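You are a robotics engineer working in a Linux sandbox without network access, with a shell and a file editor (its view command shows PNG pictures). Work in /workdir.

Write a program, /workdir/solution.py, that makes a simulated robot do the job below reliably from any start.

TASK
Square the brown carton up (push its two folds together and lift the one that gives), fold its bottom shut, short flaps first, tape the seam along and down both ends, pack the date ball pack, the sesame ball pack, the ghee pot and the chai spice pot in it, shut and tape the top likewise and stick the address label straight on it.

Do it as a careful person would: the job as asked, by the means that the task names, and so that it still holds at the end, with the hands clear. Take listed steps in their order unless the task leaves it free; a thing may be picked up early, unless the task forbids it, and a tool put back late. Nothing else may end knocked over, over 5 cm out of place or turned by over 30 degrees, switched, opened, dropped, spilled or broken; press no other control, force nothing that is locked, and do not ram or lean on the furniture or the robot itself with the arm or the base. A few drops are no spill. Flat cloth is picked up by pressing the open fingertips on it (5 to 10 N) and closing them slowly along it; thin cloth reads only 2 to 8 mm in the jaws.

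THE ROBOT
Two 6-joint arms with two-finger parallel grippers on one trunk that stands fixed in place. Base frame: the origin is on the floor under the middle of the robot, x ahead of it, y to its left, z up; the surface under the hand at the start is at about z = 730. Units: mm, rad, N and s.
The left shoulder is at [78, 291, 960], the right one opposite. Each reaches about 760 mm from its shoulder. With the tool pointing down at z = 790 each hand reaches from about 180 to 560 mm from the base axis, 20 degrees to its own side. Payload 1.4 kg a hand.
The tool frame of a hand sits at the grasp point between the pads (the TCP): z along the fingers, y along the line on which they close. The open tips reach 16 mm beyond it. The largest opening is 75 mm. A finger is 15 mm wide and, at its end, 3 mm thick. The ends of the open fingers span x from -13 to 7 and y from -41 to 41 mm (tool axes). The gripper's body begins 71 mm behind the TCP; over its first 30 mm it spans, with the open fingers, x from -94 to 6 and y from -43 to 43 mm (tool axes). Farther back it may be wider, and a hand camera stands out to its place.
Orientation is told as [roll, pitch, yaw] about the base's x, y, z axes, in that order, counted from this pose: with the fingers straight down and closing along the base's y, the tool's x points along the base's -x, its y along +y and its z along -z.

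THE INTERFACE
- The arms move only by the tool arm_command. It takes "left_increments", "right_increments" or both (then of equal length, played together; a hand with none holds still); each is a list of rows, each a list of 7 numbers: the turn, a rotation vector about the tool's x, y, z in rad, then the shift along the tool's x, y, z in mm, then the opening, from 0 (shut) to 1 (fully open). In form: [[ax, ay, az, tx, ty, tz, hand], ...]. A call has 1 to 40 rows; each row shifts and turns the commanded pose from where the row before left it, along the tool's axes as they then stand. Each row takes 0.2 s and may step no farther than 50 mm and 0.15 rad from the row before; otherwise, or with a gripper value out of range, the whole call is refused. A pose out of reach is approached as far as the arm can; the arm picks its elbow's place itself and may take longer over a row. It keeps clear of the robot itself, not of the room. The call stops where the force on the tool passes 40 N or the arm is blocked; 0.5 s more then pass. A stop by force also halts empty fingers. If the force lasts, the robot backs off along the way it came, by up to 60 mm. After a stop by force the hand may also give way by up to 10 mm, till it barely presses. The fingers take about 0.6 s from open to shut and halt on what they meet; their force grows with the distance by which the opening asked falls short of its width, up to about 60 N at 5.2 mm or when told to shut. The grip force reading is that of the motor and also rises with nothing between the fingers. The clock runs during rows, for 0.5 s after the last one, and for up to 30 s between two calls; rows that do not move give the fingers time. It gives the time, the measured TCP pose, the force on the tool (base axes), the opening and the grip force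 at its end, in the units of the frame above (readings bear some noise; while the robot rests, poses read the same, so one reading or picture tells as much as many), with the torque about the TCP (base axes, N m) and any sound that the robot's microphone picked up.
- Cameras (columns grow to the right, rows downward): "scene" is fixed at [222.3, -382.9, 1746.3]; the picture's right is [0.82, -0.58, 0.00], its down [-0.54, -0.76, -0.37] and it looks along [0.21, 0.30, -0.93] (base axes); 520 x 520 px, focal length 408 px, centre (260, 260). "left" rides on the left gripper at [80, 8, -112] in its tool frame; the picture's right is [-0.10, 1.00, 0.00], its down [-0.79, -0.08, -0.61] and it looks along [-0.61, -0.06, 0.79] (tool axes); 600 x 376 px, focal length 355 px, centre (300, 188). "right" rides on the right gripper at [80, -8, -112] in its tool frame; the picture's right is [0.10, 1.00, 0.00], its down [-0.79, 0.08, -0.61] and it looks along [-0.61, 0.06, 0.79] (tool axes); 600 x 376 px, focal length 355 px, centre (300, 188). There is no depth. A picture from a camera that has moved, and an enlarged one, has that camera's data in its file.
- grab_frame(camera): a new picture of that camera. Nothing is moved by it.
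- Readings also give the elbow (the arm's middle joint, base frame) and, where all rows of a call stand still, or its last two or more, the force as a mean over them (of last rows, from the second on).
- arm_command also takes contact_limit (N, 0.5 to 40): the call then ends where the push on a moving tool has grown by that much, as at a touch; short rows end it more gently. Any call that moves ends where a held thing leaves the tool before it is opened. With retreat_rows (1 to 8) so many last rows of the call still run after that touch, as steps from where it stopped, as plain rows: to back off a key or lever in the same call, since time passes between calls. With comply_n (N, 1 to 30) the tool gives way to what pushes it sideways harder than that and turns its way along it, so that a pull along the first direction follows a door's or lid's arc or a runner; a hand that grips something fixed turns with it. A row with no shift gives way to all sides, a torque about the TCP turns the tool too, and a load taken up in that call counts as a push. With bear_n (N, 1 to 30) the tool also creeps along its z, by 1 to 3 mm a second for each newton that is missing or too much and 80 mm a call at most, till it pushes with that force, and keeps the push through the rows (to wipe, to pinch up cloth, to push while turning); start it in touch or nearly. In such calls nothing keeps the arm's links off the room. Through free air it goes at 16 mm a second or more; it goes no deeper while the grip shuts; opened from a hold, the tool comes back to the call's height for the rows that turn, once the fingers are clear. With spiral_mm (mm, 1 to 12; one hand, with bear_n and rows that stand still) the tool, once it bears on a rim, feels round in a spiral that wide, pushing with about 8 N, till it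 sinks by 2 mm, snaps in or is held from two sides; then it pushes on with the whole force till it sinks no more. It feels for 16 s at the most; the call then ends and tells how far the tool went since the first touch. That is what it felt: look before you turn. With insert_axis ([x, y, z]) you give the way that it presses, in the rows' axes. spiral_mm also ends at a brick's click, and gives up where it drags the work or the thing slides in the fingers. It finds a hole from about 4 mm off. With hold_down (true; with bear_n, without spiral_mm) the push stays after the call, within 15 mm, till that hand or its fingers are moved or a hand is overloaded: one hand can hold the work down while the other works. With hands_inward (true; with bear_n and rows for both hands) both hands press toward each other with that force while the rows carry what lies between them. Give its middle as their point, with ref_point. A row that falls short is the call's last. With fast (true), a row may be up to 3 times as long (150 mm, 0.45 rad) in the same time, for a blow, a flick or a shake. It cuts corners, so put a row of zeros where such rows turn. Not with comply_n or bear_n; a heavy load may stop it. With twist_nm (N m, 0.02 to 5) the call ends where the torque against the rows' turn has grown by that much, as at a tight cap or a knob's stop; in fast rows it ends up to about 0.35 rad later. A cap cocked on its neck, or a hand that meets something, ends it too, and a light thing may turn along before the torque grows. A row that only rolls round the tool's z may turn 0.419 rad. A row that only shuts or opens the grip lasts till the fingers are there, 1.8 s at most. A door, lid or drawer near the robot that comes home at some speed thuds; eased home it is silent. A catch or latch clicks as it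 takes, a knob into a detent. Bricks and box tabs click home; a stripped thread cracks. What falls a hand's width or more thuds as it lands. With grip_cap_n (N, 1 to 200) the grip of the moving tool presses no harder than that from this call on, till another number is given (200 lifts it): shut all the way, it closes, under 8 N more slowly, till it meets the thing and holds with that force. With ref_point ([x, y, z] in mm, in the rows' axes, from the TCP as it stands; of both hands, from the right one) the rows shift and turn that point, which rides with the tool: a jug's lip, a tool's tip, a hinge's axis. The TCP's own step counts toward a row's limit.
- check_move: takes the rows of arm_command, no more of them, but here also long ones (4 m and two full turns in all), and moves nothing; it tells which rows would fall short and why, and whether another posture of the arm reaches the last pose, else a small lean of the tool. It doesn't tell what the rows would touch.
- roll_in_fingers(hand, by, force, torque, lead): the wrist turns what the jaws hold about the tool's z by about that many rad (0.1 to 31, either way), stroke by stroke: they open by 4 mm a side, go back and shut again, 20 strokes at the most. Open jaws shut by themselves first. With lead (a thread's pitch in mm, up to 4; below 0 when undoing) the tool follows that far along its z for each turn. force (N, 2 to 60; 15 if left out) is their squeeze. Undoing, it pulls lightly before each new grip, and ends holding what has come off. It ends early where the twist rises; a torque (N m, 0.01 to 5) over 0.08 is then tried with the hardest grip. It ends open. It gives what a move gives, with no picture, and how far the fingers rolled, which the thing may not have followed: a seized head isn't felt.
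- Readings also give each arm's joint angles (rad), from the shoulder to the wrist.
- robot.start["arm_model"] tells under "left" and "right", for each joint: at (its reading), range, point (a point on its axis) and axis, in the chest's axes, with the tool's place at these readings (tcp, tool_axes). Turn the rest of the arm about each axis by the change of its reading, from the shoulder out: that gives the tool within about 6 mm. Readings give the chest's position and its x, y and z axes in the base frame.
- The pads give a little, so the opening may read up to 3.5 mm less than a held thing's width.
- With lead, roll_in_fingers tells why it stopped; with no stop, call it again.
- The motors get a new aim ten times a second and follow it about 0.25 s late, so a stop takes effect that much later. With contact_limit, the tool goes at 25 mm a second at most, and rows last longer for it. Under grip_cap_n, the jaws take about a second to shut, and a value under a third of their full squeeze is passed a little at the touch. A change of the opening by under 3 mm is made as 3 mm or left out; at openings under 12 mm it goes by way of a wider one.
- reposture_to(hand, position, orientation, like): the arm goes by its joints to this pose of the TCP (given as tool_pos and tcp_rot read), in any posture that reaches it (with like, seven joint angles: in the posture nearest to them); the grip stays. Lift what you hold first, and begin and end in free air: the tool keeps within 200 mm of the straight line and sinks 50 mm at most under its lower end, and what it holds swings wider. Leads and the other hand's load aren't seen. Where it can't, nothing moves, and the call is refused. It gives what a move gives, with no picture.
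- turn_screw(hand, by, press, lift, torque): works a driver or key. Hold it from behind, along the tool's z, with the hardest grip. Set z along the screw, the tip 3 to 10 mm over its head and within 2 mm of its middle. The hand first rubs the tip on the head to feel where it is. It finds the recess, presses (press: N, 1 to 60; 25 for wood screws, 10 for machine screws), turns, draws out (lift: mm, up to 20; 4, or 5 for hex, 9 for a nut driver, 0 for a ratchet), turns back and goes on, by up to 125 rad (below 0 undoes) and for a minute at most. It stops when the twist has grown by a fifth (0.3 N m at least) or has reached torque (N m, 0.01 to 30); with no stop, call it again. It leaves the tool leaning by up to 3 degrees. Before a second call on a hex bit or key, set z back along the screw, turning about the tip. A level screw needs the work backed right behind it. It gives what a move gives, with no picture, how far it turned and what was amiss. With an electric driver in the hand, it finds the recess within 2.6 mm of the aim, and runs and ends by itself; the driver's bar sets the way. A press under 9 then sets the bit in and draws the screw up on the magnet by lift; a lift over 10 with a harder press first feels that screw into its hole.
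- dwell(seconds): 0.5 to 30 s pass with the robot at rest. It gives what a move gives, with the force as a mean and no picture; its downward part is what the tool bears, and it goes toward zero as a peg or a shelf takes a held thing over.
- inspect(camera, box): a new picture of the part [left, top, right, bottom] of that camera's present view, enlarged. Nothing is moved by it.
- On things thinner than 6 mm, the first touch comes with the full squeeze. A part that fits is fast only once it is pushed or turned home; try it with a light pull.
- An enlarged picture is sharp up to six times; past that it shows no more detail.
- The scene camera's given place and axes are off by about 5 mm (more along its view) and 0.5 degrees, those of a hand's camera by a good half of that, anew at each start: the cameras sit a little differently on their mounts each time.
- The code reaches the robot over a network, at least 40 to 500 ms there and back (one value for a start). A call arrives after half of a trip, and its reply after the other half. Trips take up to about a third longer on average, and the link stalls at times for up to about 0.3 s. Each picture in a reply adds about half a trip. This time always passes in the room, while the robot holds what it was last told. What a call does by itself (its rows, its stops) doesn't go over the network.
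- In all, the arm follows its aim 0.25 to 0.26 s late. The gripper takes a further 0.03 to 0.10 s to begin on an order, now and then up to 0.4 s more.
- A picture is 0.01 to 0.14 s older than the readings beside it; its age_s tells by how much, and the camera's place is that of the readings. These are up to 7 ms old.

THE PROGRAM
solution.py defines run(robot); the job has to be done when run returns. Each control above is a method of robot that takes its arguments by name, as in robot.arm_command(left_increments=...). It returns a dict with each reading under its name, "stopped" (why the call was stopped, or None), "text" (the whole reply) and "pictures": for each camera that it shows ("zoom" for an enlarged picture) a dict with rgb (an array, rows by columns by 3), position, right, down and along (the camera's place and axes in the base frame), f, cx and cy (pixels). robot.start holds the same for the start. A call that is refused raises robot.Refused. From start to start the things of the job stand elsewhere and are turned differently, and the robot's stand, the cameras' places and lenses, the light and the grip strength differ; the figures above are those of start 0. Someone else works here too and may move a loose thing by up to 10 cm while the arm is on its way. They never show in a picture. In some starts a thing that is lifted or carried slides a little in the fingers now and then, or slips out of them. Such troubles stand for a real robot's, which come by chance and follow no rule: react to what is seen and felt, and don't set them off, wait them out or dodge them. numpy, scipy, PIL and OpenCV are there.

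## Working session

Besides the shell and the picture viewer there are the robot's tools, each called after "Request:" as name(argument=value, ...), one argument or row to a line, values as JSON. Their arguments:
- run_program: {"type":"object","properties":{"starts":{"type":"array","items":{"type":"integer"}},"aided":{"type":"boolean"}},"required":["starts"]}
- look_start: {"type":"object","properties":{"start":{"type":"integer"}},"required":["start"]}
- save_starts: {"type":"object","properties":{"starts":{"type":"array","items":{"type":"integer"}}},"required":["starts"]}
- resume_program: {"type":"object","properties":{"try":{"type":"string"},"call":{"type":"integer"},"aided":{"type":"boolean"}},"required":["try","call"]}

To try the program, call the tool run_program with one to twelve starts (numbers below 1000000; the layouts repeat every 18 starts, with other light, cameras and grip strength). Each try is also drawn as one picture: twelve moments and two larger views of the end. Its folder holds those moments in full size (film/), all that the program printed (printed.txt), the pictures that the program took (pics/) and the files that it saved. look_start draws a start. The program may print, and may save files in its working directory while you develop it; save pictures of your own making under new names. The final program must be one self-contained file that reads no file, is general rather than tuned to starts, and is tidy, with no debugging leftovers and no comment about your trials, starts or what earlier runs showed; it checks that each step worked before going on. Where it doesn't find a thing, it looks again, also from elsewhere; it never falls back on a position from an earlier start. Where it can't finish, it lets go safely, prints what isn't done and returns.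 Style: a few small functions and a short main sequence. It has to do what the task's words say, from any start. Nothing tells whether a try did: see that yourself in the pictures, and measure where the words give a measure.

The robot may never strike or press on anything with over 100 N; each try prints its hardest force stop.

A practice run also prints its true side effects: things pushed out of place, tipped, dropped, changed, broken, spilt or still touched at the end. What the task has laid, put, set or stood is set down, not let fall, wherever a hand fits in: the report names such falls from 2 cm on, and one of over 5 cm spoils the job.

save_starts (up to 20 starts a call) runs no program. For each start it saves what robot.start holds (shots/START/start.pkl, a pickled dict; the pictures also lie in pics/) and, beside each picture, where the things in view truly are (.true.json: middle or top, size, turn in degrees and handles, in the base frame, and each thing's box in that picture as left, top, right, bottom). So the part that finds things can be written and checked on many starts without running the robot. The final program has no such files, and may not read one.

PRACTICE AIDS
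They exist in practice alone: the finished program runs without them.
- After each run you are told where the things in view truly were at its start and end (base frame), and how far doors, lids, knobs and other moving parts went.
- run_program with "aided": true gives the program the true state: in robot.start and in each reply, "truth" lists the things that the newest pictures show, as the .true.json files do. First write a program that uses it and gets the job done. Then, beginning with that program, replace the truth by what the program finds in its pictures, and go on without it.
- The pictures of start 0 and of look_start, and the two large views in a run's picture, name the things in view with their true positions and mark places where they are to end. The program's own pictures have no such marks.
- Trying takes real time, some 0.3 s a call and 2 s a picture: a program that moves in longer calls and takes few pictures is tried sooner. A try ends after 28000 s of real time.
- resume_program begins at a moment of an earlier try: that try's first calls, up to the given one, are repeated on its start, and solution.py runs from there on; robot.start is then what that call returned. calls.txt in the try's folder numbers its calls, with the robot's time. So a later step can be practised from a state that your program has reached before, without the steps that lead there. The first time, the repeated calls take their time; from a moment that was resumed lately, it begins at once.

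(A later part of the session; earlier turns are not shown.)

```bash
cd /workdir; free -m; cat /sys/fs/cgroup/memory.max /sys/fs/cgroup/memory.peak /sys/fs/cgroup/memory.events 2>/dev/null; dmesg 2>/dev/null | tail -5; df -h /workdir | tail -1; du -sh runs; tail -3 runs/099_start190/log.txt runs/099_start196/log.txt | cut -c1-200; cat runs/099_start190/printed.txt runs/099_start196/printed.txt; for s in 181 182 186 187 188 191 194 197; do echo == $s;  grep -E '^  tape|!!|^#.*<<<' runs/099_start$s/log.txt | cut -c1-230; done
```

```text
               total        used        free      shared  buff/cache   available
Mem:            3984         381        3199          13         642        3603
Swap:              0           0           0
/dev/vda        252G  6.0G   76G   8% /
4.0G	runs
== 181
  tape  R-125,-48 R-125,-34 R-125,-9 R-103,9 R-77,9 R-43,9 R-18,10 RR14,9 R37,9 RR67,9 RR99,9 R128,-14 R128,-29 R127,-50 S221,-5
#14 draw the packs clear of the flaps @757 t1611 cpu 0 m 0.20 s -6l[ 388 -275  758] g 33 <<<
  !! 854 left hand out of reach, approached as far as the arm can: row 37 (row 37: the arm would meet the robot's body; short by 9.0 mm and 0.052 rad)
  tape  R-125,-47 R-125,-32 R-125,-9 R-104,9 R-81,9 R-45,9 R-21,9 RR14,9 R34,9 RR67,9 R95,9 R100,10 R126,-14 R126,-30 R126,-49 S220,-6
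== 182
#6 crease the left short flap @177 t525 cpu 14 m 0.19 s -6l[294 -98 787] g 23 <<<
#8 stand the carton bottom up @252 t666 cpu 22 m -0.02r[ 561 -228  887] s -9r[ 543 -200  917] g 25 <<<
  tape  R-124,-47 R-124,-35 R-124,-9 R-114,10 R-76,9 R-44,10 R-19,10 RR16,10 R34,9 RR74,9 R95,9 R99,9 R128,-14 R127,-29 R127,-49 S219,-6
#11 turn the carton over @508 t1173 cpu 23 m -0.19r[ 575 -221  815] s 2 g 24 <<<
#12 pack the date ball pack @538 t1276 cpu 16 m 0.16 s -8l[ 481 -192  824] g 26 <<<
#14 draw the packs clear of the flaps @624 t1369 cpu 0 m 0.23 s -12l[ 504 -176  758] g 36 <<<
  tape  R-127,-47 R-128,-33 R-127,-9 R-103,9 R-86,9 R-43,9 R-20,9 RR15,9 R33,8 R37,8 RR73,9 R98,9 R122,-14 R122,-30 R122,-51 S220,-6
#18 tape the top @864 t1990 cpu 23 m 0.19 s -8r[ 593 -229  780] g 19 <<< rips 17 snaps 1
== 186
#9 fold the bottom shut @306 t908 cpu 33 m 0.02r[ 472 -256  979] s -3r[ 378 -137  914] g 19 <<<
  tape  R-126,-49 R-128,-33 R-128,-8 R-103,10 R-81,10 R-43,10 R-18,10 RR15,9 R35,10 RR74,10 R95,10 R96,10 R122,-12 R122,-29 R122,-48 S218,-5
#12 pack the date ball pack @560 t1232 cpu 4 m 0.19 s -8l[ 454 -236  772] g 41 <<<
#13 pack the sesame ball pack @599 t1283 cpu 4 m 0.12 s -6l[ 493 -201  863] g 30 <<<
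#14 draw the packs clear of the flaps @633 t1320 cpu 0 m 0.08 s -12l[ 483 -219  758] g 23 <<<
  tape  R-130,-47 R-131,-34 R-130,-9 R-99,9 R-86,9 R-42,10 R-20,10 RR16,10 R37,10 RR76,10 R94,10 R121,-13 R122,-29 R121,-51 S222,-6
== 187
  tape  R-128,-49 R-128,-33 R-128,-10 R-115,9 R-82,7 R-45,7 R-18,7 RR11,8 R36,8 RRR74,8 RR95,9 R124,-15 R124,-32 R125,-53 S219,-8
#11 turn the carton over @518 t1068 cpu 23 m -0.18r[ 571 -194  815] s 7 g 26 <<<
#14 draw the packs clear of the flaps @616 t1196 cpu 0 m 0.22 s -6l[ 519 -182  758] g 34 <<<
  tape  R-126,-48 R-127,-32 R-127,-8 R-104,8 R-82,9 R-42,8 R-21,9 RR14,9 R33,9 R75,10 R94,10 R96,10 R126,-12 R126,-31 R127,-49 S222,-5
== 188
  tape  R-128,-48 R-127,-35 R-127,-10 R-102,11 R-85,11 R-43,11 R-20,12 RR16,11 R34,11 RR73,11 RR103,11 R119,-10 R119,-26 R118,-48 S219,-3
  !! 549 stopped in row 5 (right hand): the force on the tool passed its limit at 40 N (the readings are from after the stop); the commanded pose is now the me
#11 turn the carton over @530 t1147 cpu 23 m -0.17r[ 588 -130  893] s 5 g 24 <<<
#14 draw the packs clear of the flaps @665 t1346 cpu 0 m 0.17 s -6l[ 522 -172  758] g 33 <<<
  tape  R-127,-46 R-128,-33 R-127,-12 R-118,10 R-81,10 R-45,11 R-20,10 R-17,11 R16,11 RR39,10 R72,10 R71,11 R103,11 R123,-13 R123,-25 R123,-45 S219,-4
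== 191
  tape  R-126,-47 R-126,-34 R-126,-9 R-105,8 R-85,8 R-46,9 R-19,9 RR15,8 R34,7 RR72,8 RR99,8 R122,-13 R122,-31 R122,-50 S222,-5
#12 pack the date ball pack @578 t1335 cpu 4 m 0.12 s -8l[ 468 -193  871] g 44 <<<
#14 draw the packs clear of the flaps @652 t1428 cpu 0 m 0.23 s -9l[ 488 -186  758] g 34 <<<
  tape  R-125,-47 R-125,-32 R-125,-9 R-102,10 R-81,10 R-42,11 R-23,11 RR15,10 R33,10 RR73,10 RR101,10 R129,-15 R129,-31 R129,-48 S219,-5
== 194
#2 square the carton up @108 t313 cpu 23 m 0.03r[ 532 -212  938] s 17 g 36 <<<
  tape  R-126,-49 R-126,-32 R-126,-13 R-114,11 R-82,9 R-45,10 R-21,10 RR14,9 R34,9 RR72,9 RR102,8 R128,-15 R127,-29 R128,-48 S218,-5
#14 draw the packs clear of the flaps @672 t1266 cpu 0 m 0.24 s -6l[ 528 -170  758] g 45 <<<
  tape  R-127,-46 R-127,-33 R-126,-9 R-115,7 R-86,8 R-44,8 R-20,8 RR15,7 R32,7 RR76,6 R91,7 R99,7 R127,-16 R127,-34 R127,-50 S219,-8
== 197
#2 square the carton up @80 t465 cpu 70 m 0.01r[ 504 -472  830] s 8 g 24 <<<
  !! 300 stopped in row 20 (left hand): the arm was blocked (hand on something outside); the commanded pose is now the measured one
  !! 313 stopped in row 2 (left hand): the arm was blocked (hand on something outside); the commanded pose is now the measured one
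  !! 314 stopped in row 18 (left hand): the arm was blocked (hand on something outside); the commanded pose is now the measured one
  !! 315 stopped in row 19 (left hand): the arm was blocked (hand on something outside); the commanded pose is now the measured one
  !! 316 stopped in row 20 (left hand): the arm was blocked (hand on something outside); the commanded pose is now the measured one
#7 crease the right short flap @289 t858 cpu 53 m 0.19 s -0l[ 409 -171  888] g -1r[ 366 -355  827] <<<
  tape  R-124,-49 R-124,-31 R-124,-10 R-104,13 R-76,14 R-41,13 R-27,14 RR19,13 R32,13 RR74,13 R98,12 R102,12 R126,-9 R126,-24 R126,-45 S219,-2
#11 turn the carton over @826 t1695 cpu 23 m -0.18r[ 567 -284  815] s -8r[ 552 -269  815] g 16 <<<
#14 draw the packs clear of the flaps @992 t1955 cpu 0 m 0.60 s -6l[ 397 -181  758] g 33 <<<
#15 pack the ghee pot @1026 t2009 cpu 5 m -0.18l[425  13 875] s 1 g 17 <<<
  !! 1110 left hand out of reach, approached as far as the arm can: row 33 (row 33: the arm would meet the robot's body; short by 3.0 mm and 0.017 rad)
  !! 1219 right hand out of reach, approached as far as the arm can: row 3 (row 3: the arm would meet the other arm; short by 4.0 mm and 0.017 rad)
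  !! 1220 stopped in row 3 (left hand): the arm was blocked (hand on something outside); the commanded pose is now the measured one
  !! 1221 left hand out of reach, approached as far as the arm can: row 7 (row 7: the arm would meet the other arm; short by 5.0 mm and 0.017 rad)
  !! 1222 stopped in row 2 (left hand): the arm was blocked (hand on something outside); the commanded pose is now the measured one
  !! 1231 right hand out of reach, approached as far as the arm can: row 25 (row 25: the arm can't take that pose from this posture; short by 19.0 mm and 0.035 
#17 fold the top shut @1107 t2630 cpu 106 m -0.18r[ 571 -331  779] s -6l[231  21 784] g 5r[ 470 -247  862] <<<
  tape  R-122,-49 R-122,-32 R-122,-10
  tape  S-195,22 R-124,-47 R-124,-33 R-125,-10 R-113,10 R-71,18 R-47,18 R-24,17 RR21,17 R31,16 RR74,15 R94,15 R99,14 R132,-8 R132,-24 R132,-42 S221,1tail: option used in invalid context -- 3
```

```bash
cd /workdir; grep -B4 -A5 '!! 549' runs/099_start188/log.txt | cut -c1-180; echo; grep -B6 -A4 'FAILED' runs/099_start181/log.txt | cut -c1-180; echo; grep -B3 -A3 'FAILED' runs/099_start197/log.txt | grep -v '^       \|^Trouble\|!!' | cut -c1-180
```

```text
#10 tape the bottom @403 t1076 cpu 24 m 0.15 s 2 g 24  rips 17 snaps 1
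  T 530 s10 c[471 -98 856] d[-15 -14   0] r[0 0 3] w87.4 up[90 ? ? 90] dn[1 ? ? ?]
  see 537 carton sure 1.9 [461 -96 856 138] moved [10  1  0  4]
  T 537  c[472 -97 856] d[-9 -6  0] r[0 0 0] w87.4 up[1 -0 ? ?] dn[90 96 ? 90]
  !! 549 stopped in row 5 (right hand): the force on the tool passed its limit at 40 N (the readings are from after the stop); the commanded pose is now the me
  see 554 carton sure 3.0 [464 -79 782 131] moved [14 21  0 -5] best 0 92.5 of [366, 168, 112, 134]
  T 554  c[475 -78 782] d[-6 -9  0] r[0 0 1] w87.4 up[1 ? ? 0] dn[90 ? ? ?]
#11 turn the carton over @530 t1147 cpu 23 m -0.17r[ 588 -130  893] s 5 g 24 <<<
  T 555 s11 c[475 -78 782] d[-6 -9  0] r[0 0 1] w87.4 up[1 ? ? 0] dn[90 ? ? ?]
  see 556 carton sure 3.1 [464 -79 782 131] moved [0 0 0 0]

  see 321 carton sure 1.8 [ 394 -258  856  119] moved [0 1 0 1]
  T 321  c[ 400 -254  856] d[ 1 -7  0] r[ 0  0 -2] w86.6 up[45 32 -0 -1] dn[1 0 ? ?]
  see 358 carton sure 2.7 [ 394 -259  856  118] moved [ 0 -1  0 -1]
  flaps 0 {1: 58, -1: 94}
  see 363 carton sure 2.5 [ 394 -259  856  118] moved [0 0 0 0]
  T 363  c[ 400 -254  856] d[ 2 -8  0] r[ 0  0 -1] w87.5 up[59 98 -1 -1] dn[1 ? ? 1]
  FAILED #9 @413 a hand is held up ['fold_shut:1489', 'fold_far_flap:1476', 'follow:794']
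    413  l [ 357.7 -201.1  944.1] e [-32.6  -6.5   1.8] [-0.1  4.6 -4.2] F [ 4.4  2.8 -4.2] o 0.0
    413  r [ 336.4 -215.9  911.4] e [8.7 4.3 1.4] [ 0.6 -1.9  0.8] F [-0.1  0.2 -6.9] o 44.2
  T 414 f413 c[ 405 -251  856] d[  2 -14   0] r[ 0  1 -1] w87.7 up[90 98 88 57] dn[1 ? -2 ?]
Trouble while trying to fold the bottom shut: a hand is held up

  T 80 s1 [('', ([480.0, -203.0, 732.0], -85.0))]
  see 87 carton sure 1.7 [ 484 -276  740    6] moved [ 4 -4  0  1]
  T 87  [('', ([480.0, -203.0, 732.0], -85.0)), ('left', 2.0)]
  FAILED #2 @103 the fold slips from the fingers ['square:1192', 'push_open:1172', 'go:1169', 'lead_fold:1155']
    103  l [461.9 -85.7 736.4] e [-3.1 -0.7 -0.1] [ 0.2 -0.1 -0. ] F [  1.8  -9.4 -17.3] o 6.1
    103  r [ 479.7 -380.6  759.2] e [-22.6  71.    1.9] [12.3  6.6  0.1] F [ 0.2 -0.2  0.8] o 39.7
  T 104 f103 [('', ([480.0, -197.0, 732.0], -86.0)), ('left', 2.0)]
--
  T 111  [('', ([480.0, -198.0, 732.0], -86.0)), ('left', 2.0)]
  see 118 carton sure 1.9 [ 482 -264  740    4] moved [-2  4  0  0]
  T 118  [('', ([480.0, -198.0, 732.0], -86.0)), ('left', 2.0)]
  FAILED #2 @140 the fold slips from the fingers ['square:1192', 'push_open:1172', 'go:1169', 'lead_fold:1155']
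    140  l [464.4 -72.7 737. ] e [-3.7 -0.2  1.1] [ 0.5  0.2 -0.5] F [  1.4  -8.4 -15.4] o 6.1
    140  r [ 473.4 -369.4  756.2] e [-21.3  70.6  -2.2] [11.7  6.2  0.5] F [-0.1 -0.3  1.3] o 39.7
  T 141 f140 [('', ([481.0, -185.0, 732.0], -87.0)), ('left', 2.0)]
--
  FAILED #7 @316 a hand is held up ['crease_short_flap:1394', 'follow:794']
    316  l [ 404.3 -163.   899.3] e [0. 0. 0.] [0. 0. 0.] F [-0.2  0.2  0.2] o 52.8
    316  r [ 374.7 -295.2  799.4] e [0. 0. 0.] [0. 0. 0.] F [-0.2 -0.2  0.1] o 0.0
  T 317 f316 c[ 471 -195  808] d[ 12 -55  -1] r[ 1  0 17] w86.4 up[44 33 0 1] dn[6 ? ? -1]
--
  T 420  c[ 440 -196  856] d[-7 -2  0] r[ 0  0 -1] w86.2 up[43 34 -0 -1] dn[6 -0 ? ?]
  see 466 carton sure 2.2 [ 434 -186  856  131] moved [0 6 0 0]
  flaps 0 {1: 0, -1: 94}
  FAILED #9 @466 a short flap does not stay down ['fold_shut:1485', 'fold_short_flaps:1426']
    466  l [303.5 330.5 979.9] e [-0.1  4.8  9.9] [ 2.6  2.2 -0.6] F [ 1.1 -1.5 -8.4] o 0.0
    466  r [ -30.  -527.4  971.4] e [ 1.7 -0.2  1.4] [ 0.3 -0.2  0.5] F [-0.2 -0.2 -1.2] o 0.0
--
  flaps 0 {1: 58, -1: 94}
  see 528 carton sure 2.2 [ 436 -190  856  131] moved [ 0 -1  0  0]
  T 528  c[ 441 -195  856] d[-7  0  0] r[ 0  0 -1] w87.4 up[62 92 -1 -1] dn[6 ? ? 0]
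  FAILED #9 @590 a hand is held up ['fold_shut:1489', 'fold_far_flap:1476', 'follow:794']
    590  l [ 378.2 -139.   942.2] e [-39.7 -10.9  -0.1] [ 0.2  7.1 -4.2] F [ 4.4  0.4 -0.8] o 0.0
    590  r [ 368.6 -164.8  911.9] e [6.  2.4 1.9] [ 0.4 -1.2  0. ] F [  3.1   1.2 -11.1] o 44.5
  T 591 f590 c[ 443 -195  856] d[-8 -2  0] r[ 0  0 -1] w89.5 up[90 92 90 64] dn[6 ? -2 3]
--
  FAILED #17 @1222 a hand is held up ['fold_shut:1488', 'fold_near_flap:1453', 'follow:794']
    1222  l [ 435.9 -155.1  845.1] e [0. 0. 0.] [0. 0. 0.] F [-0.1  0.   0.1] o 61.8
    1222  r [ 391.  -221.6  877.7] e [0. 0. 0.] [0. 0. 0.] F [-0.1 -0.   0.1] o 66.2
  T 1223 f1222 c[ 478 -226  782] d[-12  -9   0] r[ 0  0 -1] w90.1 up[82 81 20 1] dn[90 ? 90 90]
--
  FAILED #18 @1435 a hand is held up ['tape_seam:1651', 'follow:794']
    1435  l [ 410.5 -153.5  843. ] e [-2.7 -0.5  2. ] [ 0.2  0.4 -0.3] F [  5.2  -3.4 -16.1] o 35.8
    1435  r [ 509.9 -297.8  826.6] e [ 12.8 -39.1 -21.4] [-4.8 -1.2 -4.2] F [-4.5  4.6 -0.4] o 21.8
  T 1436 f1435 c[ 451 -203  782] d[-3  1  0] r[ 0  0 -1] w90.6 up[90 90 90 90] dn[90 ? 90 90]
```

```bash
cd /workdir && wc -l src/*.py && ls runs | tail -30 && free -m && nproc
```

```text
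   371 src/a_core.py
   167 src/b_see.py
   150 src/c_things.py
   177 src/d_bot.py
   220 src/e_look.py
   238 src/f_square.py
   169 src/g_fold.py
   170 src/h_gun.py
    94 src/i_pack.py
    82 src/j_label.py
    52 src/k_main.py
   266 src/z_dev.py
  2156 total
093_start0
093_start1
093_start12
093_start13
093_start14
093_start15
093_start4
093_start9
094_start1
095_start0
095_start12
095_start15
095_start16
095_start3
095_start4
095_start5
095_start9
096_start0
097_start12
098_start12
099_start181
099_start182
099_start186
099_start187
099_start188
099_start190
099_start191
099_start194
099_start196
099_start197
               total        used        free      shared  buff/cache   available
Mem:            3984         366        3298          13         557        3618
Swap:              0           0           0
2
```

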